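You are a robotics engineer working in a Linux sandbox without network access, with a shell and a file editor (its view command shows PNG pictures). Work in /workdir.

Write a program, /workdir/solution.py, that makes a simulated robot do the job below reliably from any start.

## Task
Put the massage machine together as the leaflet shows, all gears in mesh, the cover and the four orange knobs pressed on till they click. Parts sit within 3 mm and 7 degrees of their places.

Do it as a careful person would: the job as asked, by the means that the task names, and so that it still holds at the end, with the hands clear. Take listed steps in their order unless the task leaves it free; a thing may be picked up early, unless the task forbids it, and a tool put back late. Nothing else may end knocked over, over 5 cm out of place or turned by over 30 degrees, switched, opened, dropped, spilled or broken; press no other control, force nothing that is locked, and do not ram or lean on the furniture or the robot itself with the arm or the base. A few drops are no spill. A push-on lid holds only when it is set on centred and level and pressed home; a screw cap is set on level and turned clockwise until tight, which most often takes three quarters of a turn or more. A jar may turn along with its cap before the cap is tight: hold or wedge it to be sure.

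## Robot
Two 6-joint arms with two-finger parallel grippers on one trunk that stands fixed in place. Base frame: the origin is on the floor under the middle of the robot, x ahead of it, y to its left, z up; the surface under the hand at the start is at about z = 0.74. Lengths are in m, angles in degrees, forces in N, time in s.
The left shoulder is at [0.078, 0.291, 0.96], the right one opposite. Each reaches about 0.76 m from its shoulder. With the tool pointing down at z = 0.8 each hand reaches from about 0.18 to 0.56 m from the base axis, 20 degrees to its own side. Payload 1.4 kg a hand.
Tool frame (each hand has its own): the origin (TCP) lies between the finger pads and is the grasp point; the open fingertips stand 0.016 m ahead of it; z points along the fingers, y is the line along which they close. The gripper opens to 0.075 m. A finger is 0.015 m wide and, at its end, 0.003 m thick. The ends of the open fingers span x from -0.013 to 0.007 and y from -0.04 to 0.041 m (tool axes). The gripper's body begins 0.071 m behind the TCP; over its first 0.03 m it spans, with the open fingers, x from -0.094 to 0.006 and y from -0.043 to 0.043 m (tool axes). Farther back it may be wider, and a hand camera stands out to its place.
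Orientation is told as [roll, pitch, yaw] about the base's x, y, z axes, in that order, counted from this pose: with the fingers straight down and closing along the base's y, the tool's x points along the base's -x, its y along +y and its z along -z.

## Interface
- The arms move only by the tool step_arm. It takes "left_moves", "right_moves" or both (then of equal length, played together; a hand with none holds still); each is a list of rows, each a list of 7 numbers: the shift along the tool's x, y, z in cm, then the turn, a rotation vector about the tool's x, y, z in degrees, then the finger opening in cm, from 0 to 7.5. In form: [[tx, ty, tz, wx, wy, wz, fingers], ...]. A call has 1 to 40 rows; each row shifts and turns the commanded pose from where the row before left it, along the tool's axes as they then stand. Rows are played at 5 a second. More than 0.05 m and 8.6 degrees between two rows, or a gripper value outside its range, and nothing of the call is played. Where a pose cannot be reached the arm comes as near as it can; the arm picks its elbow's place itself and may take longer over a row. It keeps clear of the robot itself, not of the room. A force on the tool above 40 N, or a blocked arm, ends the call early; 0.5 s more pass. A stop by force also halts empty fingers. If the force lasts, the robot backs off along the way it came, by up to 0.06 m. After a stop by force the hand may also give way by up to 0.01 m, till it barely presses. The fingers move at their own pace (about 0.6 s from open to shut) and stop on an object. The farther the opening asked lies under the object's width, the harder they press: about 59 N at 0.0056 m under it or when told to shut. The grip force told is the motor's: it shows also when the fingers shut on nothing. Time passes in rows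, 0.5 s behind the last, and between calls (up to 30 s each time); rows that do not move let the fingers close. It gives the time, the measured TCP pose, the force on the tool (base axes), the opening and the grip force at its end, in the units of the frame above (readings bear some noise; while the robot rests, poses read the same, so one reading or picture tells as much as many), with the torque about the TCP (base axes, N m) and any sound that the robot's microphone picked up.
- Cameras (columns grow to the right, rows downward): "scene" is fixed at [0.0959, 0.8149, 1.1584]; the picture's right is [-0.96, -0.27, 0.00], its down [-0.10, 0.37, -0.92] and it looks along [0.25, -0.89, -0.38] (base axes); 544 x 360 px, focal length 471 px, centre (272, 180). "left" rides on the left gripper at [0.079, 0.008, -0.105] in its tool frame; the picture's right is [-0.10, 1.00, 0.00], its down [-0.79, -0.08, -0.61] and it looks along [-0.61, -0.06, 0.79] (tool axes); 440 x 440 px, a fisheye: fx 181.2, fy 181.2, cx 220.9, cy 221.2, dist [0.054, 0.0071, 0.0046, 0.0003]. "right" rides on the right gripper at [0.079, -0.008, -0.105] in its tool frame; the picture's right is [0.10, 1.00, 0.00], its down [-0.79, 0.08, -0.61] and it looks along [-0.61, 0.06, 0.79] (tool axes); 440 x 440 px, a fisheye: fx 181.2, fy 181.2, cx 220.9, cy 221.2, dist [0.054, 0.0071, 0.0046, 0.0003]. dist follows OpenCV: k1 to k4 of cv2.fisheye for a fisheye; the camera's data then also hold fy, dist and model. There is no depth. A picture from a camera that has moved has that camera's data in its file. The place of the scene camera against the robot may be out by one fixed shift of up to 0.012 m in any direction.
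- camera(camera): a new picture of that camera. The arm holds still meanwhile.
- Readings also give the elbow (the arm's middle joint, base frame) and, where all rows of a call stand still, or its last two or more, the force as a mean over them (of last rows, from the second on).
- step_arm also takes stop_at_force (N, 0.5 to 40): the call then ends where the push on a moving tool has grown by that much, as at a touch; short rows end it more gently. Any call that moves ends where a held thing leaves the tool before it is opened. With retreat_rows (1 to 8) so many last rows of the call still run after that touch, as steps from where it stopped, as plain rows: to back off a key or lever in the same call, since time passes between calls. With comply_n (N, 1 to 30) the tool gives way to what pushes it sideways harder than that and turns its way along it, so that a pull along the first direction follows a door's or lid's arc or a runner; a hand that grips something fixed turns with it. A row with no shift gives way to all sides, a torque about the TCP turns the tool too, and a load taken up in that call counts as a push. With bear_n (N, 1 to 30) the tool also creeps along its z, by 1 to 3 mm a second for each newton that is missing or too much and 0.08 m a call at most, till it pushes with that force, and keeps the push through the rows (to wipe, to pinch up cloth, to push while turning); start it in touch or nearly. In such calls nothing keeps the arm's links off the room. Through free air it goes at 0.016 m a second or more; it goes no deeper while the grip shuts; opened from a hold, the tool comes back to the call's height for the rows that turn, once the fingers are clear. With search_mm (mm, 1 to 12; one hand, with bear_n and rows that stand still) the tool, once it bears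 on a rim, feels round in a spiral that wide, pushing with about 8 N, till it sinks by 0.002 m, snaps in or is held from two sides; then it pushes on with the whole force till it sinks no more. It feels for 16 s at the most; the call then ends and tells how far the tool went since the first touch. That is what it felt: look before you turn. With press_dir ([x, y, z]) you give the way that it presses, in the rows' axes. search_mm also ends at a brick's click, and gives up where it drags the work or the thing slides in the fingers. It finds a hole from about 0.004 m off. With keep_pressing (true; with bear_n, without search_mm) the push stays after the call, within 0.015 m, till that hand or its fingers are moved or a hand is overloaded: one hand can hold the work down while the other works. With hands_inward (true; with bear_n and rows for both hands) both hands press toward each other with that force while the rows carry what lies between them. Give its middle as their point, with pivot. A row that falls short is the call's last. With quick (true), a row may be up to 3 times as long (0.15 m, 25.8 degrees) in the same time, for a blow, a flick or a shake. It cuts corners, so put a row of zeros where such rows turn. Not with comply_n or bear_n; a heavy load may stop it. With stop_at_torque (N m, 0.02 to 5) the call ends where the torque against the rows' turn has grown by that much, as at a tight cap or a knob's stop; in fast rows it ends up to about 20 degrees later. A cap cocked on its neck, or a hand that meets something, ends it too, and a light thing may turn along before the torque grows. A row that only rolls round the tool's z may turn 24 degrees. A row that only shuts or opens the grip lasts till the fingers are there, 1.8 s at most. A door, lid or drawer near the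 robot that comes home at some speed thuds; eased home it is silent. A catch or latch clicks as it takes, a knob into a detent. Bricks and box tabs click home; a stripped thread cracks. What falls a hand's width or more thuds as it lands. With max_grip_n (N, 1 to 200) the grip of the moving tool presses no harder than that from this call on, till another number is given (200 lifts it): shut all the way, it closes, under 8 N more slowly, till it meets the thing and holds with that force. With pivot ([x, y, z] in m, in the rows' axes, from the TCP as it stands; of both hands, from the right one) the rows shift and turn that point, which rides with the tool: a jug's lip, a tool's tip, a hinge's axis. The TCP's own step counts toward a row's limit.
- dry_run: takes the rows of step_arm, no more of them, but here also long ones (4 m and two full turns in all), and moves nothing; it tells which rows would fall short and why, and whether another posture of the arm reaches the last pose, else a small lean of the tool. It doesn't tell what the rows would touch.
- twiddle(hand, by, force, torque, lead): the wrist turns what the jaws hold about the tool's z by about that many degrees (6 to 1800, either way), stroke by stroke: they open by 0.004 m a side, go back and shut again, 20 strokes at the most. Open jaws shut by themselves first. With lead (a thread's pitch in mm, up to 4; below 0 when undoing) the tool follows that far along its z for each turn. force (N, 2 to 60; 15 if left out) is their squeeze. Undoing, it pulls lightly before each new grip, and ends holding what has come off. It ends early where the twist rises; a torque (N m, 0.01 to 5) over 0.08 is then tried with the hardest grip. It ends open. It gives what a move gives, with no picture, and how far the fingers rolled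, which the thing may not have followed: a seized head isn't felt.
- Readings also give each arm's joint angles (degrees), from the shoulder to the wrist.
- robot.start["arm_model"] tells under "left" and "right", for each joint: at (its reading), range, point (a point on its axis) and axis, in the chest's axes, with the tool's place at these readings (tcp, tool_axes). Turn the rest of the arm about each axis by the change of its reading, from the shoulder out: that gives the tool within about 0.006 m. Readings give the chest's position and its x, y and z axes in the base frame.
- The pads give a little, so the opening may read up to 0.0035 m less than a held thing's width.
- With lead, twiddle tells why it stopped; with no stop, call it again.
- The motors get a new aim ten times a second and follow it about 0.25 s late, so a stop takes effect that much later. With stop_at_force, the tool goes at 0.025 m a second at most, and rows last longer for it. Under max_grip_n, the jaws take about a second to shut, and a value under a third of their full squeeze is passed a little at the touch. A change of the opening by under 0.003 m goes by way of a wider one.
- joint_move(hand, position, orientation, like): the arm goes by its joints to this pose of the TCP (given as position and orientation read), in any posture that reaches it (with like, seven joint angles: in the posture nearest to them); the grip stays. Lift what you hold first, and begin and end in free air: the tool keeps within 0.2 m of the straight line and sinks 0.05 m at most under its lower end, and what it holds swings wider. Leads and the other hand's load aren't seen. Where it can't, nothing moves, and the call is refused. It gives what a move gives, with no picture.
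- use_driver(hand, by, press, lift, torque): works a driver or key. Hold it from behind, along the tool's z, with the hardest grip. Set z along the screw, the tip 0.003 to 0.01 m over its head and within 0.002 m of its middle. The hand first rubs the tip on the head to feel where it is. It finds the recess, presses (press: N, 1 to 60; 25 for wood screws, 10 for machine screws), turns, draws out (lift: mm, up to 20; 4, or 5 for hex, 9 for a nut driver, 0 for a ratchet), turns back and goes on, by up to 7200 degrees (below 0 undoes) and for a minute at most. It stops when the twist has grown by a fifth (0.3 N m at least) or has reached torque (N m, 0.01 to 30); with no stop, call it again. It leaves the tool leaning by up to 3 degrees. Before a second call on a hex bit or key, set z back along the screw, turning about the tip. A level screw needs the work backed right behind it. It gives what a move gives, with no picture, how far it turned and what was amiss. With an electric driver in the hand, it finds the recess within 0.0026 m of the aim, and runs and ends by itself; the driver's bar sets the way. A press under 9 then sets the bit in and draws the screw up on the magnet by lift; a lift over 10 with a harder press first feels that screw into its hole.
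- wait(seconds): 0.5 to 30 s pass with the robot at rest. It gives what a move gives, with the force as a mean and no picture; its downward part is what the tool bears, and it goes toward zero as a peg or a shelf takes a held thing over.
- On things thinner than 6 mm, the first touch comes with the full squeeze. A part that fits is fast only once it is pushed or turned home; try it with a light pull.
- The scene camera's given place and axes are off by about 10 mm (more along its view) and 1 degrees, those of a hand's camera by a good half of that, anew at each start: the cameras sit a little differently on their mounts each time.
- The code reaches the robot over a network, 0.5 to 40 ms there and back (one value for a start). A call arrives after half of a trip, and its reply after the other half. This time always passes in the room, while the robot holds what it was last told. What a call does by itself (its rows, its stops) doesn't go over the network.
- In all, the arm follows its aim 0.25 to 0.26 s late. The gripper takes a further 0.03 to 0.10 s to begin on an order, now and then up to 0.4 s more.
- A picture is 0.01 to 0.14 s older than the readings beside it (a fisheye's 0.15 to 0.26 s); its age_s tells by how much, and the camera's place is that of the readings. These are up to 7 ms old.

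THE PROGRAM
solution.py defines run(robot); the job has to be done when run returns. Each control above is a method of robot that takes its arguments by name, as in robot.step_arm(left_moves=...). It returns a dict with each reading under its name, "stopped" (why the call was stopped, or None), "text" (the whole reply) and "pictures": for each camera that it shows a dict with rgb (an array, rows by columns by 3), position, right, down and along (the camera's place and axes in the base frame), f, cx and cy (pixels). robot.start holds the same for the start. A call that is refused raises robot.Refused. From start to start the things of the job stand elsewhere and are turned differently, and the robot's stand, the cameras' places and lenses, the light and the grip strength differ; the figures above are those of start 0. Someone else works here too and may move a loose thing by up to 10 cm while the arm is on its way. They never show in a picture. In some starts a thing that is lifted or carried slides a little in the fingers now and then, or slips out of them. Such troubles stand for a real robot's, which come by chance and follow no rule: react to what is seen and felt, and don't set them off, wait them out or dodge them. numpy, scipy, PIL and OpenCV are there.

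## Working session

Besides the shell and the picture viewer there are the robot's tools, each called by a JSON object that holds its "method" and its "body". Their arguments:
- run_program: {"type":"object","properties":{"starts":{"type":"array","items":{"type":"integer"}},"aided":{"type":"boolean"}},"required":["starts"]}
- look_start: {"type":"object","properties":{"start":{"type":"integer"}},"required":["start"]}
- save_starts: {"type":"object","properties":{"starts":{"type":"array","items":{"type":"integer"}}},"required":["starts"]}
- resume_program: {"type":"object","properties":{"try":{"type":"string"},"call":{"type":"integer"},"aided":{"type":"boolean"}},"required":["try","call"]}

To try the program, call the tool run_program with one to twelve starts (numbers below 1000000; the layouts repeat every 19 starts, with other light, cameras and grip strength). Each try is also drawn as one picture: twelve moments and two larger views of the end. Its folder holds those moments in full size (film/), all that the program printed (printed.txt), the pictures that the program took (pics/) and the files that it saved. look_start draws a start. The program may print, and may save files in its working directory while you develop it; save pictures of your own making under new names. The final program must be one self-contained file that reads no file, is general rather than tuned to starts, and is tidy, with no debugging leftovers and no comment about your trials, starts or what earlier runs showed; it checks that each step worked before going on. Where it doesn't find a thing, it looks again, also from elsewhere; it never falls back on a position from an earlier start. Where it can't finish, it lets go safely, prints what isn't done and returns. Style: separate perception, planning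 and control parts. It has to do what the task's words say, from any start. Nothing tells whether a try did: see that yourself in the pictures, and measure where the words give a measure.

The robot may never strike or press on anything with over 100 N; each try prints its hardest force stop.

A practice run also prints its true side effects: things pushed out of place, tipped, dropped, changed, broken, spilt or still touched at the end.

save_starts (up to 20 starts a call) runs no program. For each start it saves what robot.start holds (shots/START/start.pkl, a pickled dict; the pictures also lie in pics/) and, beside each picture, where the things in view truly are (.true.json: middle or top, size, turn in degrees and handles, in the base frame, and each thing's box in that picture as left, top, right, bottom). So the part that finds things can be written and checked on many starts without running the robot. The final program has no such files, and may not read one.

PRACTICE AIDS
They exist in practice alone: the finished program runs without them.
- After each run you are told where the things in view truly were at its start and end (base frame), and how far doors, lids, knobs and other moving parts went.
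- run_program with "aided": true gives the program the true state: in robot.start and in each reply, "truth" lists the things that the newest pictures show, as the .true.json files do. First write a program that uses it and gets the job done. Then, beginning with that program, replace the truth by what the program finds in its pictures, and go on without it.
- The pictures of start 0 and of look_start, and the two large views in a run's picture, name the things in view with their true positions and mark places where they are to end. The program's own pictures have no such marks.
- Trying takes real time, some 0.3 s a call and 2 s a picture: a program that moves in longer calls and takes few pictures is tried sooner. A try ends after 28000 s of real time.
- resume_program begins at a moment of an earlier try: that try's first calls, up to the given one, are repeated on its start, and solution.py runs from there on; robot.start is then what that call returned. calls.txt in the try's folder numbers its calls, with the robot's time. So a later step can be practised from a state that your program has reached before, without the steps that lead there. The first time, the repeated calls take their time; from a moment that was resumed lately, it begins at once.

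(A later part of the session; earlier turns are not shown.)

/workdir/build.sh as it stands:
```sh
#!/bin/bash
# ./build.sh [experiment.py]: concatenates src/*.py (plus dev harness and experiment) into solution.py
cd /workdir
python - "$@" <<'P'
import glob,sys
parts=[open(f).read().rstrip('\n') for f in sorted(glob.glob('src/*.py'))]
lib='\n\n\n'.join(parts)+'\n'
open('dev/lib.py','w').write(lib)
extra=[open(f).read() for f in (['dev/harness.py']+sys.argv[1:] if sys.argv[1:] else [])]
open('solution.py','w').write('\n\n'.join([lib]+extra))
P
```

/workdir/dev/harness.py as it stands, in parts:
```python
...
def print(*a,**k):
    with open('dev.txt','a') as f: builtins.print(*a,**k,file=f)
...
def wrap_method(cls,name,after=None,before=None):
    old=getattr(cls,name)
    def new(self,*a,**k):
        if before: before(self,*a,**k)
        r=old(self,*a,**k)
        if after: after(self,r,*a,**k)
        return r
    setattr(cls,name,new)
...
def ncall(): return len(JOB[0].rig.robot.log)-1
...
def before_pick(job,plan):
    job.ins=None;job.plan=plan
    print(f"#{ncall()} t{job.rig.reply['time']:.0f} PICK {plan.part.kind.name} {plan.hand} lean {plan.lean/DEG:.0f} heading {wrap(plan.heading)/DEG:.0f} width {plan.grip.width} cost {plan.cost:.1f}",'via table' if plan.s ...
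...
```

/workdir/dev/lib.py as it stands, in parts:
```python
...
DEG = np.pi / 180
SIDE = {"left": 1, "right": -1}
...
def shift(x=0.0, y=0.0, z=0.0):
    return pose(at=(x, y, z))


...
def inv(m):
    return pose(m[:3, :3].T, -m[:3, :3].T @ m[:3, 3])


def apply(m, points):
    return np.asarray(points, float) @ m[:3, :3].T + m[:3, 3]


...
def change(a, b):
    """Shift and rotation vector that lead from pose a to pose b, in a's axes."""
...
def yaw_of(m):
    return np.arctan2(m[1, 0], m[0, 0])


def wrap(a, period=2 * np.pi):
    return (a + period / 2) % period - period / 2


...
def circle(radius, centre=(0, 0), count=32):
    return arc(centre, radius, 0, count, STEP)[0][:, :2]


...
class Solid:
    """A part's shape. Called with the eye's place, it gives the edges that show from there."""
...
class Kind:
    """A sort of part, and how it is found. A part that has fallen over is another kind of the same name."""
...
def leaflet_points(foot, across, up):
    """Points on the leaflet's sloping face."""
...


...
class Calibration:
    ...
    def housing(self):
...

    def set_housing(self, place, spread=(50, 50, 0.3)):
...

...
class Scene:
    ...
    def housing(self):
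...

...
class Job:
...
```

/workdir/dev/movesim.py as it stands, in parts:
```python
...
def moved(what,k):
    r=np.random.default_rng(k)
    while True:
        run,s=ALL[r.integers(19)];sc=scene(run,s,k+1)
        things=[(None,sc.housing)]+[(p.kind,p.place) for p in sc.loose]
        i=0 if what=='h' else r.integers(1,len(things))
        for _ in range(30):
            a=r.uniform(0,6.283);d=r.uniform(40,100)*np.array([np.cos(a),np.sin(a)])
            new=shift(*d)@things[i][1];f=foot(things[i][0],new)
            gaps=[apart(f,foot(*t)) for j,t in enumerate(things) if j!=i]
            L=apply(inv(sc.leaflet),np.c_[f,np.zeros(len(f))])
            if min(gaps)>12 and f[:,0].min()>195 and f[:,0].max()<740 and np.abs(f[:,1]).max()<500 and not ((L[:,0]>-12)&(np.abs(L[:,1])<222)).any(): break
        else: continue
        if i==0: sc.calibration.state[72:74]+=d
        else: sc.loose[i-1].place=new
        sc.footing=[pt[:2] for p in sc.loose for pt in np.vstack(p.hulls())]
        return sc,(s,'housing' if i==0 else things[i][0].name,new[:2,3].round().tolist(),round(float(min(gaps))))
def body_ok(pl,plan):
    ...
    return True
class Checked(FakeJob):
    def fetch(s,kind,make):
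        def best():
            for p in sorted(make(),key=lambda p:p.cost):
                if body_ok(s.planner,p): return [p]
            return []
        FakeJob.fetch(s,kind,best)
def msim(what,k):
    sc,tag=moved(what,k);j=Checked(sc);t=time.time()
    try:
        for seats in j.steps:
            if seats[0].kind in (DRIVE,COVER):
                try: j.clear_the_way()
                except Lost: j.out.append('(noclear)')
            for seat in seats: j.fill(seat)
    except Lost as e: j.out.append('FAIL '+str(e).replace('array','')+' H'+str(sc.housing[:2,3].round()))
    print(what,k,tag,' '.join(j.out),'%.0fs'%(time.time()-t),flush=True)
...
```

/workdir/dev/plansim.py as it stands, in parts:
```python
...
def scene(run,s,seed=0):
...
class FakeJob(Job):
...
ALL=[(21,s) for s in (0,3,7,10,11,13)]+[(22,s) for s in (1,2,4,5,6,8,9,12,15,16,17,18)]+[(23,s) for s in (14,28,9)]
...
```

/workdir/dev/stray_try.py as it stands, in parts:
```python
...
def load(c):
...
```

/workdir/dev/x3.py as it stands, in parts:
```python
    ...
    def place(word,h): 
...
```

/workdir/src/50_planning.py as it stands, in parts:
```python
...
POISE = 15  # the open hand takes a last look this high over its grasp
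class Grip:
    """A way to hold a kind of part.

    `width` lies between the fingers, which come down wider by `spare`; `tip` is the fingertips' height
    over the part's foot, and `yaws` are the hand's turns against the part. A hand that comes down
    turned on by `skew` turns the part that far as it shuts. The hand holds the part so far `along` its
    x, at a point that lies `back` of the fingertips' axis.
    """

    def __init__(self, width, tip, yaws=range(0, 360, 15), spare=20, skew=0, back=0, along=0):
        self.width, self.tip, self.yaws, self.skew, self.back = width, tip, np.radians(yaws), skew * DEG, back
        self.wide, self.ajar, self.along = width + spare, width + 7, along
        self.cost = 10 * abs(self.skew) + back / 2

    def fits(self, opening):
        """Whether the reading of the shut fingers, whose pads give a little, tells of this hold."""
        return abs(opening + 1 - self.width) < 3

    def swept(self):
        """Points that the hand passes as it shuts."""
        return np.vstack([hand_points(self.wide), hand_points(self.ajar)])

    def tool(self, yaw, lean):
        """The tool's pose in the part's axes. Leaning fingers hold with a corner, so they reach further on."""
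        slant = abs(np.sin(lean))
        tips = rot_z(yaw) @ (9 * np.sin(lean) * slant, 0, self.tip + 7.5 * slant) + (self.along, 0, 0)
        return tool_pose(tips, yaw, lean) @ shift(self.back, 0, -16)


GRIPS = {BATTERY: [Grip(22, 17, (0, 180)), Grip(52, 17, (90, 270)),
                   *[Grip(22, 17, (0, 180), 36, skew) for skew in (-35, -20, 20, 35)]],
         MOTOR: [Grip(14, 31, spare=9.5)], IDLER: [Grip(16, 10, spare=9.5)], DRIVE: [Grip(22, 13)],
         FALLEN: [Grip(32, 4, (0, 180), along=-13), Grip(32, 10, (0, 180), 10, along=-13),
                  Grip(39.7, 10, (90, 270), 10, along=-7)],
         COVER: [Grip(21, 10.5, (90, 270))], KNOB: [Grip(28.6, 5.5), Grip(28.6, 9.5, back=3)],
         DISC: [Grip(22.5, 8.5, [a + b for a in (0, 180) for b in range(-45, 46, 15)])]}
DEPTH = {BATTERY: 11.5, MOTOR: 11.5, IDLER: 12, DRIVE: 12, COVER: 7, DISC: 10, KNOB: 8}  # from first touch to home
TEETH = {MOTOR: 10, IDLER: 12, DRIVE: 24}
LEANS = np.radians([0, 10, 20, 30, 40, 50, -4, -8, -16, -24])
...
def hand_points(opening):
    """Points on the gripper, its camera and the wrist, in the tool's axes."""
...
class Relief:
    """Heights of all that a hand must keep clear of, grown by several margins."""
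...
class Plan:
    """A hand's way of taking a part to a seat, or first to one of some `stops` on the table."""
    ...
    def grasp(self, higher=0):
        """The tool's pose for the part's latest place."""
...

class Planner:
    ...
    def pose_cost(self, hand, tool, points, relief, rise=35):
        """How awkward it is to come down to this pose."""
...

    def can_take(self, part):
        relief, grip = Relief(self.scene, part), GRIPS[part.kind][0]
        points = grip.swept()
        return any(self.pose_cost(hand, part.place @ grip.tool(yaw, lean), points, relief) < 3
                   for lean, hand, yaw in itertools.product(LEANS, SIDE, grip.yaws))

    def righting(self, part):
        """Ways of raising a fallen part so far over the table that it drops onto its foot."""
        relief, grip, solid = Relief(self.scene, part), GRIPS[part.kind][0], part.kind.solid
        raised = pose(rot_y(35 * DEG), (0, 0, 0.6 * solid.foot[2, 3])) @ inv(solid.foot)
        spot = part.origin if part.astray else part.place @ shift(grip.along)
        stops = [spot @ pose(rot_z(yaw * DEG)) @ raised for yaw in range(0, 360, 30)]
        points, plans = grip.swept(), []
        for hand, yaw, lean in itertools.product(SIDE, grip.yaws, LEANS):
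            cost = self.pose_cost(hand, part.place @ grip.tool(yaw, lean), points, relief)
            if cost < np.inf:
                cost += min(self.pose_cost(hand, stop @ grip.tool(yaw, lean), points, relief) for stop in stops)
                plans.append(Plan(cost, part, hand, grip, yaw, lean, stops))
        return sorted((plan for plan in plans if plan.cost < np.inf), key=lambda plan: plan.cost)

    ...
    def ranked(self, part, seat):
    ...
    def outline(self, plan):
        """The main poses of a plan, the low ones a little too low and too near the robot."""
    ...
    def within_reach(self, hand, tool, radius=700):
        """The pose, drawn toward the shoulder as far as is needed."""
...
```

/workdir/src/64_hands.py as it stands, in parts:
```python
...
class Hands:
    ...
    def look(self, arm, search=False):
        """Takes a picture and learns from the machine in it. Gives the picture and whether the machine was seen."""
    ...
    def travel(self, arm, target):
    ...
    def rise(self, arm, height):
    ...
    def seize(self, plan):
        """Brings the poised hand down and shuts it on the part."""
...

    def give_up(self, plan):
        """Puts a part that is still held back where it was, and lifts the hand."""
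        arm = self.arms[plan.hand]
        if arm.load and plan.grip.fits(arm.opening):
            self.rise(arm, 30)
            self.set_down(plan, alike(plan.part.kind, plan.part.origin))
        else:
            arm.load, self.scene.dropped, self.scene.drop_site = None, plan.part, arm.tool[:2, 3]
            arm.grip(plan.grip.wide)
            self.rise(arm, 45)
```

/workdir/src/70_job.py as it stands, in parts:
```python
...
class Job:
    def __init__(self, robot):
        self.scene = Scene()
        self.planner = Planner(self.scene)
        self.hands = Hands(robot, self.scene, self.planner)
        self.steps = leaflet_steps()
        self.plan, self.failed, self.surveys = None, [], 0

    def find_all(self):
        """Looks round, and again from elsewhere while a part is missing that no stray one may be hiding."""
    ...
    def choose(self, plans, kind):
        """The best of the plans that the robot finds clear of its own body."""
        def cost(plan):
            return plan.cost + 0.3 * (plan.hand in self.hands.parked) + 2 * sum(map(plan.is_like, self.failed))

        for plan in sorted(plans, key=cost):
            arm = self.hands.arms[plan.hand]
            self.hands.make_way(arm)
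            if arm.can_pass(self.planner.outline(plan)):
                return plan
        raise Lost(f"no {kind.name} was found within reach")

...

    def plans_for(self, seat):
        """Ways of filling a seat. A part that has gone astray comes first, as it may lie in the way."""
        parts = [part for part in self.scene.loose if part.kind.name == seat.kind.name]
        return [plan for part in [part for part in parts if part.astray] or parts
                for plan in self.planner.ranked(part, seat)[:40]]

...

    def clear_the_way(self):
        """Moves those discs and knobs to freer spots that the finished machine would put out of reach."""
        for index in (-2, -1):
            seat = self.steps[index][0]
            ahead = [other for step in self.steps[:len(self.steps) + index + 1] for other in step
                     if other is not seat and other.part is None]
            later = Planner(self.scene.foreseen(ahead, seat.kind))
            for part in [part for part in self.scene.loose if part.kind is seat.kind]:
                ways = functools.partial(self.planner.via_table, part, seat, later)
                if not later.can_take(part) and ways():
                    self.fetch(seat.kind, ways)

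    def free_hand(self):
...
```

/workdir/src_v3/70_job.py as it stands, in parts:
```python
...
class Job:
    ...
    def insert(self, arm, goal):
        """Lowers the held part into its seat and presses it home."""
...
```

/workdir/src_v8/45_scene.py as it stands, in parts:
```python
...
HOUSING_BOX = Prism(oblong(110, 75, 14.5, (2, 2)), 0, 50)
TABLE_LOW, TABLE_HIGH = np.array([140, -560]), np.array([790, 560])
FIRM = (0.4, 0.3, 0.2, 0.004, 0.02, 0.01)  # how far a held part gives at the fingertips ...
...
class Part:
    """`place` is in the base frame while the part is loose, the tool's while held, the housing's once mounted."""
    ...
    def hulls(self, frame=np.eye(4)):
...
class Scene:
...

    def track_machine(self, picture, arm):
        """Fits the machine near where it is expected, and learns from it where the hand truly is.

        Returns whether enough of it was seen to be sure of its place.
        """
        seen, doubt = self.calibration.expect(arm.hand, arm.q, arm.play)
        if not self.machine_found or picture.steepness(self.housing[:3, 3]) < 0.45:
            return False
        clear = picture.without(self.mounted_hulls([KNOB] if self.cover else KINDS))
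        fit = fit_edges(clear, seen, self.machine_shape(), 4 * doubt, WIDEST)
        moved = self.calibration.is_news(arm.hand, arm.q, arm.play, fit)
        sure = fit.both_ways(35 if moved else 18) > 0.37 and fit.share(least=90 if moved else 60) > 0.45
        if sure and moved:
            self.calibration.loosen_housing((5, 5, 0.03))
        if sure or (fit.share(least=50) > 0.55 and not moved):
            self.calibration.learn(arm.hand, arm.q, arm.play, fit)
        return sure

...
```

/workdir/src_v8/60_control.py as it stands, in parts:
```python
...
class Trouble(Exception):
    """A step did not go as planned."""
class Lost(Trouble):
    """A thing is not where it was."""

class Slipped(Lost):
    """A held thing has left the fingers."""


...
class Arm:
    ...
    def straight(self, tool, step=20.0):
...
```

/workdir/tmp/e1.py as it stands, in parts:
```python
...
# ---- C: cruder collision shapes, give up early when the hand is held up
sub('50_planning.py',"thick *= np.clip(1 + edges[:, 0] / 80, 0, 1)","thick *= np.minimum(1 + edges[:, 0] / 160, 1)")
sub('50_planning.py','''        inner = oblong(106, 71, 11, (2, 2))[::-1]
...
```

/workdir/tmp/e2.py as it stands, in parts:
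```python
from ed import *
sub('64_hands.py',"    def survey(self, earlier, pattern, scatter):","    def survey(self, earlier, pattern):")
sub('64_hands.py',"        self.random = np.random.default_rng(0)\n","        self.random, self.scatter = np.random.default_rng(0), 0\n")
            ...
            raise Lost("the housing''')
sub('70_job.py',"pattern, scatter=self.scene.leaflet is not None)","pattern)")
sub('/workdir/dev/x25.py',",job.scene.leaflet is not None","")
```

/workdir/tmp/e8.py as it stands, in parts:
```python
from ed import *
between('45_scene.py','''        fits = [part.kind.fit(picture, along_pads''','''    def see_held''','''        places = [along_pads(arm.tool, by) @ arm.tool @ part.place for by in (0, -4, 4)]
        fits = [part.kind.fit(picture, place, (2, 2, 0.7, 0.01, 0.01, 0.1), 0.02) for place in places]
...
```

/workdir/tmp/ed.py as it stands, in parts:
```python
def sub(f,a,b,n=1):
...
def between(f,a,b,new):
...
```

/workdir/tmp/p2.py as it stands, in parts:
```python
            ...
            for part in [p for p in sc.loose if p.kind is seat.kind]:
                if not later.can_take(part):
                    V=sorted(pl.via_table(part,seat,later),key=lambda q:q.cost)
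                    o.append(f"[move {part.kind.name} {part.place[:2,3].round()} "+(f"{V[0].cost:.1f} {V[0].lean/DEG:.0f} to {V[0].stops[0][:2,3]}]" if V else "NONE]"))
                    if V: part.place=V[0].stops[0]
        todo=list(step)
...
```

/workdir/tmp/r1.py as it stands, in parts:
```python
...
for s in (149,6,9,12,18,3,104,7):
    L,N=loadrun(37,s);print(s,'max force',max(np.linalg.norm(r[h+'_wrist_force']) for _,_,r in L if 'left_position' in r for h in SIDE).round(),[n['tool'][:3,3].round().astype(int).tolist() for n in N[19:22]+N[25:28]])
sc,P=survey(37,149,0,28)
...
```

View /workdir/tmp/a.png

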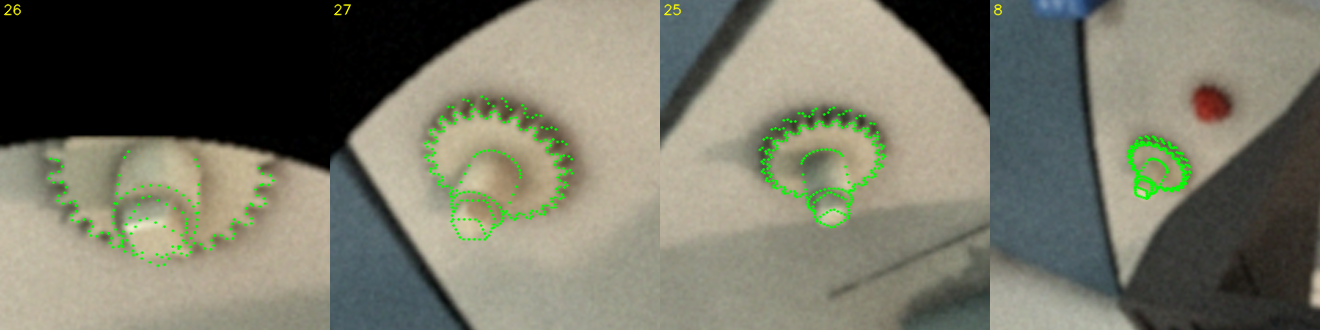

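```bash
cd /workdir/tmp && cat > e3.py <<'P'
from ed import *
sub('45_scene.py','''TABLE_LOW, TABLE_HIGH''','''HOUSING = Kind("housing", 0, Solid(HOUSING_BOX), period=360 * DEG, spot=None, level=50, shrink=0, usual=1)
TABLE_LOW, TABLE_HIGH''')
sub('45_scene.py','''    def track_machine(self, picture, arm):
''','''    def with_machine_at(self, place):
        future = copy.copy(self)
        future.calibration = copy.deepcopy(self.calibration)
        future.calibration.set_housing(place)
        return future

    def can_slide(self, place):
        """Whether the machine meets nothing on its way along the table to this place."""
        things = [hull for part in self.loose for hull in part.hulls()]
        things = np.vstack(things + [leaflet_points(self.leaflet, np.linspace(-230, 230, 47), -15)])
        spots = [apply(inv(between(self.housing, place, share)), things)[:, :2] for share in (0.4, 0.7, 1)]
        return not (np.abs(spots) < HOUSING_BOX.outline.max(0) + 5).all(-1).any()

    def track_machine(self, picture, arm):
''')
sub('50_planning.py','''    turned on by `skew` turns the part that far as it shuts. The hand holds the part so far `along` its
    x, at a point that lies `back` of the fingertips' axis.
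''','''    turned on by `skew` turns the part that far as it shuts. The hand holds the part `at` a spot off its
    middle, with a point that lies `back` of the fingertips' axis.
''')
sub('50_planning.py',"skew=0, back=0, along=0):","skew=0, back=0, at=(0, 0)):")
sub('50_planning.py',"self.wide, self.ajar, self.along = width + spare, width + 7, along","self.wide, self.ajar, self.at = width + spare, width + 7, at")
sub('50_planning.py',"+ (self.along, 0, 0)","+ (*self.at, 0)")
sub('50_planning.py','''[Grip(32, 4, (0, 180), along=-13), Grip(32, 10, (0, 180), 10, along=-13),
                  Grip(39.7, 10, (90, 270), 10, along=-7)]''','''[Grip(32, 4, (0, 180), at=(-13, 0)), Grip(32, 10, (0, 180), 10, at=(-13, 0)),
                  Grip(39.7, 10, (90, 270), 10, at=(-7, 0))]''')
sub('50_planning.py',"shift(grip.along)","shift(*grip.at)")
sub('50_planning.py','''DEPTH = {''','''BY_WALL = [Grip(2.5, 40, yaws, at=(s * x, s * y)) for x, y, yaws in ((108.75, 0, (90, 270)), (0, 73.75, (0, 180)))
           for s in (1, -1)]
BY_HANDLE = [Grip(21, 58, (90, 270), at=(0, y)) for y in (-38, 38)]
SLIDES = np.vstack([circle(36, count=12), circle(20, count=8)])  # shifts that leave the machine much in its place
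DEPTH = {''')
between('50_planning.py',"    def can_take(self, part):","    def righting(self, part):",'''    def holding_costs(self, part, grips):
        relief = Relief(self.scene, part)
        for grip in grips:
            points = grip.swept()
            for lean, hand, yaw in itertools.product(LEANS, SIDE, grip.yaws):
                yield self.pose_cost(hand, part.place @ grip.tool(yaw + grip.skew, lean), points, relief)

    def can_take(self, part):
        return any(cost < 3 for cost in self.holding_costs(part, GRIPS[part.kind][:1]))

    def ease(self, parts, seat):
        """How many good ways there are of holding one of these parts, times those of holding it in its seat."""
        def ways(part):
            return sum(np.exp(-cost) for cost in self.holding_costs(part, GRIPS[part.kind]))

        return sum(map(ways, parts)) * ways(Part(seat.kind, self.scene.housing @ seat.drawn))

    def making_room(self, parts, seat, home):
        """Ways of sliding the machine to that place near its `home` which lets a hand best get at these parts."""
        stops = [stop for stop in (shift(*by) @ home for by in SLIDES) if self.scene.can_slide(stop)]
        eases = [Planner(self.scene.with_machine_at(stop)).ease(parts, seat) for stop in stops]
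        if max(eases, default=0) <= 1.3 * self.ease(parts, seat):
            return []
        stop, machine, plans = stops[np.argmax(eases)], Part(HOUSING, self.scene.housing), []
        ends = [(place, Relief(self.scene.with_machine_at(place))) for place in (machine.place, stop)]
        for grip, hand, lean in itertools.product(BY_HANDLE if self.scene.cover else BY_WALL, SIDE, LEANS):
            points = hand_points(grip.wide)
            for yaw in grip.yaws:
                cost = sum(self.pose_cost(hand, place @ grip.tool(yaw, lean), points, relief) for place, relief in ends)
                plans.append(Plan(cost + 10 * lean ** 2, machine, hand, grip, yaw, lean, [stop]))
        return [plan for plan in plans if plan.cost < np.inf]

''')
sub('60_control.py','''class Slipped(Lost):
''','''class Unreached(Lost):
    """No hand can get at a thing."""


class Slipped(Lost):
''')
sub('64_hands.py','''    def give_up(self, plan):
''','''    def slide(self, plan):
        """Takes hold of the machine and slides it along the table."""
        arm, machine = self.arms[plan.hand], plan.part
        arm.asked_opening = plan.grip.wide
        self.travel(arm, self.planner.within_reach(arm.hand, plan.grasp(45)))
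        if not self.look(arm)[1] or np.linalg.norm((self.scene.housing - machine.place)[:2, 3]) > 8:
            raise Lost("the machine is not seen in its place")
        machine.place = self.scene.housing
        try:
            arm.straight(plan.grasp(POISE))
            self.seize(plan)
            hold = inv(arm.tool) @ machine.place
            arm.straight(plan.stops[0] @ inv(hold), step=8)
            self.scene.calibration.set_housing(arm.tool @ hold, (6, 6, 0.05))
        finally:
            arm.grip(plan.grip.wide)
            self.rise(arm, 45)
        if not self.look(arm, search=True)[1]:
            raise Lost("the machine was not seen")

    def give_up(self, plan):
''')
sub('70_job.py','''        raise Lost(f"no {kind.name} was found within reach")''','''        raise Unreached(f"no {kind.name} was found within reach")''')
sub('70_job.py','''        self.plan, self.failed, self.surveys = None, [], 0
''','''        self.plan, self.failed, self.surveys = None, [], 0
        self.home = None  # where the machine stood before it was first slid aside
''')
between('70_job.py',"    def plans_for(self, seat):","    def clear_the_way(self):",'''    def parts_for(self, seat):
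        """The parts that may fill a seat. One that has gone astray comes first, as it may lie in the way."""
        parts = [part for part in self.scene.loose if part.kind.name == seat.kind.name]
        return [part for part in parts if part.astray] or parts

    def plans_for(self, seat):
        return [plan for part in self.parts_for(seat) for plan in self.planner.ranked(part, seat)[:40]]

    def make_room(self, seat):
        """Slides the machine aside for a part that it hems in."""
        parts = self.parts_for(seat)
        if parts and self.home is None:
            self.home = self.scene.housing
        self.hands.slide(self.choose(parts and self.planner.making_room(parts, seat, self.home), seat.kind))

    def fill(self, seat):
        """Brings a part to the seat, by way of some stops on the table if it needs them."""
        for _ in range(6):
            try:
                if seat.part is None:
                    self.fetch(seat.kind, functools.partial(self.plans_for, seat))
            except Unreached:
                self.make_room(seat)
        if seat.part is None:
            raise Trouble(f"the {seat.kind.name} gets no nearer to its seat")

''')
sub('70_job.py','''                ways = functools.partial(self.planner.via_table, part, seat, later)
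                if not later.can_take(part) and ways():
                    self.fetch(seat.kind, ways)
''','''                if not later.can_take(part):
                    with contextlib.suppress(Unreached):
                        self.fetch(seat.kind, functools.partial(self.planner.via_table, part, seat, later))
''')
P
python e3.py && cd .. && python - <<'P'
s=open('dev/movesim.py').read()
a=s.index("class Checked");b=s.index("def msim")
s=s[:a]+'''class FakeHands:
    def __init__(s,job): s.job=job
    def slide(s,p):
        j=s.job;j.out.append(f"SLIDE{(p.stops[0]-j.scene.housing)[:2,3].round()}{p.hand[0].upper()}{p.lean/DEG:.0f}@{p.grip.at}h{wrap(p.heading)/DEG:.0f}({p.cost:.1f})")
        j.scene.calibration.set_housing(p.stops[0])
class Checked(FakeJob):
    home=None
    def __init__(s,sc): FakeJob.__init__(s,sc);s.hands=FakeHands(s)
    def choose(s,plans,kind):
        for p in sorted(plans,key=lambda p:p.cost):
            if body_ok(s.planner,p): return p
        raise Unreached(kind.name+str([p.place[:2,3].round() for p in s.scene.loose if p.kind is kind]))
    def fetch(s,kind,make):
        FakeJob.fetch(s,kind,lambda:[s.choose(make(),kind)])
'''+s[b:]
s=s.replace("run,s=ALL[r.integers(19)];","run,s=ALL[r.integers(19)];run=23 if s==9 else run;")
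s=s.replace('''                try: j.clear_the_way()
                except Lost: j.out.append('(noclear)')
''','''                j.clear_the_way()
''')
open('dev/movesim.py','w').write(s)
P
./build.sh dev/none.py; export OMP_NUM_THREADS=1 OPENBLAS_NUM_THREADS=1; python - <<'P'
import sys;sys.path.insert(0,'/workdir/dev')
from plansim import *
for r,s in ALL:
    sc=scene(r,s);print((r,s),len(sc.loose),end=' ')
P
timeout 500 python dev/movesim.py h 6,8,9,10,21,5 2>&1 | cut -c1-330
```

```text
(21, 0) 13 (21, 3) 12 (21, 7) 13 (21, 10) 13 (21, 11) 13 (21, 13) 13 (22, 1) 13 (22, 2) 13 (22, 4) 13 (22, 5) 13 (22, 6) 13 (22, 8) 13 (22, 9) 11 (22, 12) 13 (22, 15) 13 (22, 16) 13 (22, 17) 13 (22, 18) 13 (23, 14) 13 (23, 28) 13 (23, 9) 13 h 8 (12, 'housing', [322.0, 11.0], 15) batR0 motL20 idlR0 idlL0 driL0 driR30 covR0 disL0 disL0 knoL0 knoL0 knoL-8 SLIDE[35. -9.]L0@(0, 38)h-4(6.2) knoR-4 71s
h 6 (6, 'housing', [464.0, -61.0], 22) SLIDE[-25.  25.]R0@(108.75, 0)h0(1.3) batR50*(7) batR10 motL30 idlL20 idlR20 driR30 driL30 covR10 disL10 disL30 knoL10 knoR10 knoR30 knoL40* knoR10 104s
h 9 (5, 'housing', [333.0, -12.0], 13) batR-8 motL10 idlR0 idlL0 driR0 driL0 covR0 disL0 disL0 knoL0 knoL0 knoL-8 SLIDE[35. -9.]R-4@(0, 38)h1(5.9) knoR-4 63s
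h 10 (14, 'housing', [376.0, 125.0], 15) batR20 motL10 idlL30 idlR30 driL20 driL30 covL20 disL0 disL0 knoL0 knoL0 knoR10 SLIDE[35. -9.]L0@(0, 38)h-1(4.7) knoL10 82s
h 21 (6, 'housing', [468.0, -64.0], 21) SLIDE[ 8. 18.]R0@(0, -73.75)h90(1.3) batL50*(7) batR0 motL30 idlL20 idlR20 driL30 driR30* driR0 covR10 disL0 disL30 knoL0 knoR0 knoR30 knoL0* knoR10 90s
h 5 (12, 'housing', [313.0, -6.0], 13) batR0 motL20 idlR0 idlL10 driL0 driR30 covR0 disL0 disL0 knoL0 knoL0 knoL-8 SLIDE[35. -9.]R0@(0, 38)h-4(4.0) knoR-4 69s
```

```bash
cd /workdir && cat >> dev/harness.py <<'P'
def before_slide(job,plan):
    before_pick(job,plan);print('SLIDE by',(plan.stops[0]-job.scene.housing)[:2,3],'at',plan.grip.at,'from',job.scene.housing[:2,3],'%.1f'%(yaw_of(job.scene.housing)/DEG))
wrap_method(Hands,'slide',lambda job,r,plan:print(f'  #{ncall()} slid: off stop',change(plan.stops[0],job.scene.housing)*U),before_slide)
P
cat > dev/x26.py <<'P'
SURVEYS=4
_fill=Job.fill
def fill(self,seat):
    n=len(self.scene.mounted)
    forced=abs(self.hands.rig.robot.start['left_position'][0]-%s)>1e-4
    done=self.__dict__.setdefault('forced',set())
    if forced and n in (0,6,12) and n not in done and seat.part is None:
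        done.add(n)
        if self.home is None: self.home=self.scene.housing
        old=Planner.ease;here=self.scene.housing;rng=np.random.default_rng(int(here[0,3]*10))
        Planner.ease=lambda p,parts,s:(lambda d:0 if d<25 or d>45 or not 330<p.scene.housing[0,3]<500 else 1+rng.random())(np.linalg.norm((p.scene.housing-here)[:2,3]))
        try: plans=self.planner.making_room([],seat,self.home)
        finally: Planner.ease=old
        if plans: self.hands.slide(self.choose(plans,seat.kind))
        else: print('no forced slide')
    _fill(self,seat)
Job.fill=fill
P
python - <<'P'
import pickle
L,N=pickle.load(open('/workdir/runs/036_start147/log.pkl','rb'))
s=open('/workdir/dev/x26.py').read().replace('%s',str(L[0][2]['left_position'][0]));open('/workdir/dev/x26.py','w').write(s);print(L[0][2]['left_position'])
P
./build.sh dev/x26.py
```

```text
[0.3638, 0.2714, 0.9638]
```

{"method": "run_program", "body": {"starts": [147,0,1,2,4,8,10,11,13,15]}}

```text
start 147: the program ran to its end; ended at 527 s after 350 calls; force stops 0; side effects: none; picture: runs/038_start147/film.png
truly, at the start (base frame, m): machine housing middle [0.405, 0.078, 0.765], turned -91.0 degrees; gear motor middle [0.518, 0.092, 0.76], turned -108.0 degrees; battery pack middle [0.574, -0.128, 0.757], turned 83.0 degrees; idler gear middle [0.585, 0.072, 0.75], turned -58.0 degrees; drive gear middle [0.579, 0.201, 0.761], turned -91.0 degrees; kneading disc middle [0.484, 0.302, 0.751], turned -178.0 degrees; idler gear middle [0.628, -0.219, 0.75], turned -59.0 degrees; drive gear middle [0.564, -0.019, 0.761], turned 174.0 degrees; kneading disc middle [0.407, 0.439, 0.751], turned 173.0 degrees; massage knob middle [0.333, 0.321, 0.753], turned 57.0 degrees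; massage knob middle [0.277, 0.204, 0.753], turned -166.0 degrees; massage knob middle [0.28, 0.113, 0.753], turned 117.0 degrees; massage knob middle [0.276, 0.028, 0.753], turned 103.0 degrees; machine cover middle [0.37, -0.148, 0.752], turned -3.0 degrees
truly, at the end (base frame, m): machine housing middle [0.405, 0.078, 0.765], turned -91.0 degrees; kneading disc middle [0.405, 0.018, 0.809], turned -172.0 degrees; kneading disc middle [0.406, 0.139, 0.809], turned -88.0 degrees; massage knob middle [0.405, 0.167, 0.819], turned -32.0 degrees; massage knob middle [0.407, 0.11, 0.819], turned 59.0 degrees; massage knob middle [0.376, 0.014, 0.819], turned -106.0 degrees; massage knob middle [0.433, 0.021, 0.819], turned -121.0 degrees; machine cover middle [0.405, 0.078, 0.798], turned -91.0 degrees; green plug middle [0.509, -0.574, 0.748], turned 1.0 degrees; black plug middle [0.593, -0.576, 0.748], turned 1.0 degrees

start 0: the program ran to its end; ended at 601 s after 397 calls; force stops 0; side effects: none; picture: runs/038_start0/film.png
truly, at the start (base frame, m): machine housing middle [0.361, 0.04, 0.765], turned -90.0 degrees; gear motor middle [0.522, -0.121, 0.76], turned 42.0 degrees; battery pack middle [0.498, -0.191, 0.757], turned 132.0 degrees; idler gear middle [0.561, 0.234, 0.75], turned -72.0 degrees; drive gear middle [0.439, 0.347, 0.761], turned -103.0 degrees; kneading disc middle [0.424, 0.213, 0.751], turned -93.0 degrees; idler gear middle [0.688, -0.163, 0.75], turned -63.0 degrees; drive gear middle [0.517, 0.023, 0.761], turned -70.0 degrees; kneading disc middle [0.294, 0.31, 0.751], turned 76.0 degrees; massage knob middle [0.233, 0.223, 0.753], turned 96.0 degrees; massage knob middle [0.247, 0.153, 0.753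], turned 87.0 degrees; massage knob middle [0.216, -0.078, 0.753], turned 108.0 degrees; massage knob middle [0.428, -0.14, 0.753], turned 3.0 degrees; machine cover middle [0.303, -0.236, 0.752], turned 100.0 degrees; machine leaflet middle [0.71, 0.09, 0.873], turned -92.0 degrees
truly, at the end (base frame, m): machine housing middle [0.374, 0.017, 0.765], turned -91.0 degrees; kneading disc middle [0.373, -0.043, 0.809], turned 13.0 degrees; kneading disc middle [0.375, 0.077, 0.809], turned 91.0 degrees; massage knob middle [0.375, 0.106, 0.819], turned -72.0 degrees; massage knob middle [0.376, 0.049, 0.819], turned -48.0 degrees; massage knob middle [0.4, -0.037, 0.819], turned 97.0 degrees; massage knob middle [0.345, -0.05, 0.819], turned 98.0 degrees; machine cover middle [0.374, 0.017, 0.798], turned 89.0 degrees; green plug middle [0.459, -0.624, 0.748], turned 1.0 degrees; black plug middle [0.543, -0.626, 0.748], turned 1.0 degrees

start 1: the program ran to its end; ended at 640 s after 394 calls; force stops 0; side effects: none; picture: runs/038_start1/film.png
truly, at the start (base frame, m): machine housing middle [0.455, 0.02, 0.765], turned -90.0 degrees; gear motor middle [0.435, 0.348, 0.76], turned -136.0 degrees; battery pack middle [0.603, -0.156, 0.757], turned -115.0 degrees; idler gear middle [0.575, 0.36, 0.75], turned -84.0 degrees; drive gear middle [0.588, 0.143, 0.761], turned -94.0 degrees; kneading disc middle [0.519, 0.254, 0.751], turned -87.0 degrees; idler gear middle [0.654, -0.265, 0.75], turned -45.0 degrees; drive gear middle [0.587, -0.024, 0.761], turned -91.0 degrees; kneading disc middle [0.405, 0.221, 0.751], turned -99.0 degrees; massage knob middle [0.324, 0.098, 0.753], turned -166.0 degrees; massage knob middle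 [0.581, 0.073, 0.753], turned 4.0 degrees; massage knob middle [0.309, 0.043, 0.753], turned 154.0 degrees; massage knob middle [0.331, -0.05, 0.753], turned 100.0 degrees; machine cover middle [0.432, -0.221, 0.752], turned 166.0 degrees
truly, at the end (base frame, m): machine housing middle [0.444, 0.015, 0.765], turned -88.0 degrees; kneading disc middle [0.446, -0.045, 0.809], turned -171.0 degrees; kneading disc middle [0.443, 0.076, 0.809], turned -90.0 degrees; massage knob middle [0.443, 0.104, 0.819], turned -122.0 degrees; massage knob middle [0.474, -0.041, 0.819], turned 17.0 degrees; massage knob middle [0.442, 0.047, 0.819], turned 32.0 degrees; massage knob middle [0.418, -0.05, 0.819], turned 116.0 degrees; machine cover middle [0.444, 0.015, 0.798], turned 92.0 degrees; green plug middle [0.559, -0.624, 0.748], turned 1.0 degrees

start 2: the program ran to its end; ended at 789 s after 448 calls; force stops 0; side effects: none; picture: runs/038_start2/film.png
truly, at the start (base frame, m): machine housing middle [0.464, -0.048, 0.765], turned -90.0 degrees; gear motor middle [0.588, 0.016, 0.76], turned -130.0 degrees; battery pack middle [0.586, -0.286, 0.757], turned -75.0 degrees; idler gear middle [0.473, 0.248, 0.75], turned 174.0 degrees; drive gear middle [0.604, 0.203, 0.761], turned -63.0 degrees; kneading disc middle [0.488, 0.125, 0.751], turned -90.0 degrees; idler gear middle [0.656, -0.302, 0.75], turned -56.0 degrees; drive gear middle [0.638, -0.111, 0.761], turned 67.0 degrees; kneading disc middle [0.364, 0.248, 0.751], turned 99.0 degrees; massage knob middle [0.328, 0.031, 0.753], turned -59.0 degrees; massage knob middle [0.331, -0.086, 0.753], turned -91.0 degrees; massage knob middle [0.428, -0.243, 0.753], turned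 -54.0 degrees; massage knob middle [0.413, 0.113, 0.753], turned -169.0 degrees; machine cover middle [0.423, -0.374, 0.752], turned 5.0 degrees
truly, at the end (base frame, m): machine housing middle [0.468, -0.064, 0.765], turned -86.0 degrees; kneading disc middle [0.464, -0.003, 0.809], turned -85.0 degrees; kneading disc middle [0.473, -0.123, 0.809], turned -168.0 degrees; massage knob middle [0.501, -0.117, 0.819], turned -40.0 degrees; massage knob middle [0.445, -0.129, 0.819], turned -72.0 degrees; massage knob middle [0.466, -0.032, 0.819], turned -126.0 degrees; massage knob middle [0.461, 0.025, 0.819], turned 104.0 degrees; machine cover middle [0.468, -0.064, 0.798], turned 94.0 degrees

start 4: the program ran to its end; ended at 580 s after 386 calls; force stops 0; side effects: none; picture: runs/038_start4/film.png
truly, at the start (base frame, m): machine housing middle [0.409, 0.04, 0.765], turned -89.0 degrees; gear motor middle [0.568, -0.154, 0.76], turned 102.0 degrees; battery pack middle [0.632, -0.214, 0.757], turned -175.0 degrees; idler gear middle [0.41, 0.362, 0.75], turned 154.0 degrees; drive gear middle [0.535, 0.332, 0.761], turned -59.0 degrees; kneading disc middle [0.445, 0.218, 0.751], turned -90.0 degrees; idler gear middle [0.549, -0.1, 0.75], turned -175.0 degrees; drive gear middle [0.55, 0.007, 0.761], turned 110.0 degrees; kneading disc middle [0.33, 0.215, 0.751], turned -87.0 degrees; massage knob middle [0.55, 0.146, 0.753], turned -13.0 degrees; massage knob middle [0.274, 0.11, 0.753], turned 75.0 degrees; massage knob middle [0.282, 0.036, 0.753], turned 95.0 degrees; massage knob middle [0.284, -0.049, 0.753], turned 77.0 degrees; machine cover middle [0.384, -0.227, 0.752], turned 83.0 degrees; machine leaflet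 middle [0.72, 0.049, 0.873], turned -93.0 degrees
truly, at the end (base frame, m): machine housing middle [0.419, 0.027, 0.765], turned -89.0 degrees; kneading disc middle [0.419, -0.034, 0.809], turned -173.0 degrees; kneading disc middle [0.418, 0.087, 0.809], turned -92.0 degrees; massage knob middle [0.447, -0.03, 0.819], turned 61.0 degrees; massage knob middle [0.419, 0.115, 0.819], turned 74.0 degrees; massage knob middle [0.391, -0.037, 0.819], turned -128.0 degrees; massage knob middle [0.417, 0.058, 0.819], turned 75.0 degrees; machine cover middle [0.419, 0.027, 0.798], turned 91.0 degrees; green plug middle [0.509, -0.624, 0.748], turned 1.0 degrees; black plug middle [0.593, -0.626, 0.748], turned 1.0 degrees

start 8: the program ran to its end; ended at 586 s after 401 calls; force stops 0; side effects: none; picture: runs/038_start8/film.png
truly, at the start (base frame, m): machine housing middle [0.311, -0.06, 0.765], turned -90.0 degrees; gear motor middle [0.472, -0.017, 0.76], turned -95.0 degrees; battery pack middle [0.503, -0.251, 0.757], turned 111.0 degrees; idler gear middle [0.443, 0.209, 0.75], turned -81.0 degrees; drive gear middle [0.458, 0.115, 0.761], turned -32.0 degrees; kneading disc middle [0.338, 0.125, 0.751], turned -90.0 degrees; idler gear middle [0.506, -0.322, 0.75], turned 123.0 degrees; drive gear middle [0.466, -0.174, 0.761], turned -91.0 degrees; kneading disc middle [0.227, 0.135, 0.751], turned -102.0 degrees; massage knob middle [0.238, 0.24, 0.753], turned -2.0 degrees; massage knob middle [0.19, -0.021, 0.753], turned 100.0 degrees; massage knob middle [0.281, -0.206, 0.753], turned -147.0 degrees; massage knob middle [0.21, -0.328, 0.753], turned 80.0 degrees; machine cover middle [0.348, -0.371, 0.752], turned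 73.0 degrees; green plug middle [0.409, -0.724, 0.748], turned 1.0 degrees; machine leaflet middle [0.639, 0.045, 0.873], turned -95.0 degrees
truly, at the end (base frame, m): machine housing middle [0.331, -0.068, 0.765], turned -91.0 degrees; kneading disc middle [0.333, -0.008, 0.809], turned -90.0 degrees; kneading disc middle [0.33, -0.128, 0.809], turned -173.0 degrees; massage knob middle [0.302, -0.131, 0.819], turned 130.0 degrees; massage knob middle [0.333, 0.021, 0.819], turned 172.0 degrees; massage knob middle [0.333, -0.036, 0.819], turned 16.0 degrees; massage knob middle [0.358, -0.125, 0.819], turned 79.0 degrees; machine cover middle [0.331, -0.068, 0.798], turned 89.0 degrees; green plug middle [0.409, -0.724, 0.748], turned 1.0 degrees; black plug middle [0.493, -0.726, 0.748], turned 1.0 degrees

start 10: the program ran to its end; ended at 562 s after 387 calls; force stops 0; side effects: none; picture: runs/038_start10/film.png
truly, at the start (base frame, m): machine housing middle [0.411, -0.01, 0.765], turned -90.0 degrees; gear motor middle [0.553, 0.002, 0.76], turned -104.0 degrees; battery pack middle [0.541, -0.241, 0.757], turned -22.0 degrees; idler gear middle [0.434, 0.274, 0.75], turned 170.0 degrees; drive gear middle [0.591, 0.273, 0.761], turned 75.0 degrees; kneading disc middle [0.431, 0.179, 0.751], turned -94.0 degrees; idler gear middle [0.49, -0.171, 0.75], turned 59.0 degrees; drive gear middle [0.596, -0.086, 0.761], turned -72.0 degrees; kneading disc middle [0.312, 0.213, 0.751], turned -172.0 degrees; massage knob middle [0.593, 0.197, 0.753], turned 128.0 degrees; massage knob middle [0.296, 0.06, 0.753], turned 34.0 degrees; massage knob middle [0.292, -0.043, 0.753], turned 85.0 degrees; massage knob middle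 [0.281, -0.118, 0.753], turned 74.0 degrees; machine cover middle [0.347, -0.296, 0.752], turned 174.0 degrees
truly, at the end (base frame, m): machine housing middle [0.412, -0.034, 0.765], turned -92.0 degrees; kneading disc middle [0.409, -0.095, 0.809], turned -179.0 degrees; kneading disc middle [0.413, 0.026, 0.809], turned -90.0 degrees; massage knob middle [0.438, -0.095, 0.819], turned 122.0 degrees; massage knob middle [0.381, -0.095, 0.819], turned -110.0 degrees; massage knob middle [0.413, -0.003, 0.819], turned 158.0 degrees; massage knob middle [0.413, 0.054, 0.819], turned 133.0 degrees; machine cover middle [0.412, -0.034, 0.798], turned 88.0 degrees; green plug middle [0.509, -0.674, 0.748], turned 1.0 degrees

start 11: the program ran to its end; ended at 664 s after 420 calls; force stops 0; side effects: none; picture: runs/038_start11/film.png
truly, at the start (base frame, m): machine housing middle [0.454, -0.046, 0.765], turned -90.0 degrees; gear motor middle [0.588, -0.023, 0.76], turned -39.0 degrees; battery pack middle [0.723, -0.332, 0.757], turned 137.0 degrees; idler gear middle [0.59, 0.192, 0.75], turned -105.0 degrees; drive gear middle [0.615, 0.108, 0.761], turned -29.0 degrees; kneading disc middle [0.479, 0.175, 0.751], turned -101.0 degrees; idler gear middle [0.619, -0.3, 0.75], turned -91.0 degrees; drive gear middle [0.635, -0.114, 0.761], turned -78.0 degrees; kneading disc middle [0.37, 0.125, 0.751], turned -90.0 degrees; massage knob middle [0.33, 0.018, 0.753], turned 69.0 degrees; massage knob middle [0.317, -0.058, 0.753], turned 122.0 degrees; massage knob middle [0.372, 0.201, 0.753], turned 88.0 degrees; massage knob middle [0.335, -0.13, 0.753], turned 145.0 degrees; machine cover middle [0.46, -0.278, 0.752],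 turned 9.0 degrees
truly, at the end (base frame, m): machine housing middle [0.465, -0.056, 0.765], turned -88.0 degrees; kneading disc middle [0.467, -0.116, 0.809], turned -171.0 degrees; kneading disc middle [0.463, 0.004, 0.809], turned -86.0 degrees; massage knob middle [0.438, -0.121, 0.819], turned 86.0 degrees; massage knob middle [0.461, 0.033, 0.819], turned 35.0 degrees; massage knob middle [0.495, -0.112, 0.819], turned 74.0 degrees; massage knob middle [0.465, -0.024, 0.819], turned -120.0 degrees; machine cover middle [0.465, -0.056, 0.798], turned -88.0 degrees

start 13: the program ran to its end; ended at 541 s after 375 calls; force stops 0; side effects: none; picture: runs/038_start13/film.png
truly, at the start (base frame, m): machine housing middle [0.361, -0.01, 0.765], turned -90.0 degrees; gear motor middle [0.545, 0.192, 0.76], turned 43.0 degrees; battery pack middle [0.494, -0.338, 0.757], turned -88.0 degrees; idler gear middle [0.498, -0.071, 0.75], turned 83.0 degrees; drive gear middle [0.509, 0.093, 0.761], turned -95.0 degrees; kneading disc middle [0.42, 0.329, 0.751], turned 179.0 degrees; idler gear middle [0.595, -0.289, 0.75], turned 113.0 degrees; drive gear middle [0.508, -0.163, 0.761], turned -35.0 degrees; kneading disc middle [0.257, 0.177, 0.751], turned -89.0 degrees; massage knob middle [0.339, 0.301, 0.753], turned -147.0 degrees; massage knob middle [0.382, 0.15, 0.753], turned -13.0 degrees; massage knob middle [0.226, -0.018, 0.753], turned -35.0 degrees; massage knob middle [0.248, -0.086, 0.753], turned 96.0 degrees; machine cover middle [0.324, -0.217, 0.752], turned -2.0 degrees; machine leaflet middle [0.697, 0.056, 0.873], turned -89.0 degrees
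truly, at the end (base frame, m): machine housing middle [0.376, 0.002, 0.765], turned -89.0 degrees; kneading disc middle [0.374, 0.062, 0.809], turned -82.0 degrees; kneading disc middle [0.377, -0.058, 0.809], turned -171.0 degrees; massage knob middle [0.378, 0.034, 0.819], turned 144.0 degrees; massage knob middle [0.371, 0.09, 0.819], turned 8.0 degrees; massage knob middle [0.349, -0.063, 0.819], turned 60.0 degrees; massage knob middle [0.405, -0.054, 0.819], turned 35.0 degrees; machine cover middle [0.376, 0.002, 0.798], turned -89.0 degrees; green plug middle [0.459, -0.674, 0.748], turned 1.0 degrees; black plug middle [0.543, -0.676, 0.748], turned 1.0 degrees

start 15: the program ran to its end; ended at 746 s after 488 calls; force stops 0; side effects: none; picture: runs/038_start15/film.png
truly, at the start (base frame, m): machine housing middle [0.461, -0.06, 0.765], turned -90.0 degrees; gear motor middle [0.591, -0.043, 0.76], turned 170.0 degrees; battery pack middle [0.58, -0.231, 0.757], turned -159.0 degrees; idler gear middle [0.519, 0.119, 0.75], turned 52.0 degrees; drive gear middle [0.636, 0.246, 0.761], turned -31.0 degrees; kneading disc middle [0.485, 0.243, 0.751], turned -52.0 degrees; idler gear middle [0.654, -0.216, 0.75], turned 161.0 degrees; drive gear middle [0.594, -0.141, 0.761], turned -89.0 degrees; kneading disc middle [0.355, 0.207, 0.751], turned 82.0 degrees; massage knob middle [0.32, 0.095, 0.753], turned -126.0 degrees; massage knob middle [0.429, 0.099, 0.753], turned -145.0 degrees; massage knob middle [0.339, 0.0, 0.753], turned 105.0 degrees; massage knob middle [0.329, -0.091, 0.753], turned 88.0 degrees; machine cover middle [0.415, -0.318, 0.752], turned 101.0 degrees
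truly, at the end (base frame, m): machine housing middle [0.452, -0.064, 0.765], turned -91.0 degrees; kneading disc middle [0.45, -0.124, 0.809], turned -171.0 degrees; kneading disc middle [0.453, -0.003, 0.809], turned 89.0 degrees; massage knob middle [0.453, -0.032, 0.819], turned -36.0 degrees; massage knob middle [0.478, -0.119, 0.819], turned 156.0 degrees; massage knob middle [0.422, -0.128, 0.819], turned -30.0 degrees; massage knob middle [0.454, 0.025, 0.819], turned -4.0 degrees; machine cover middle [0.452, -0.064, 0.798], turned 88.0 degrees
```

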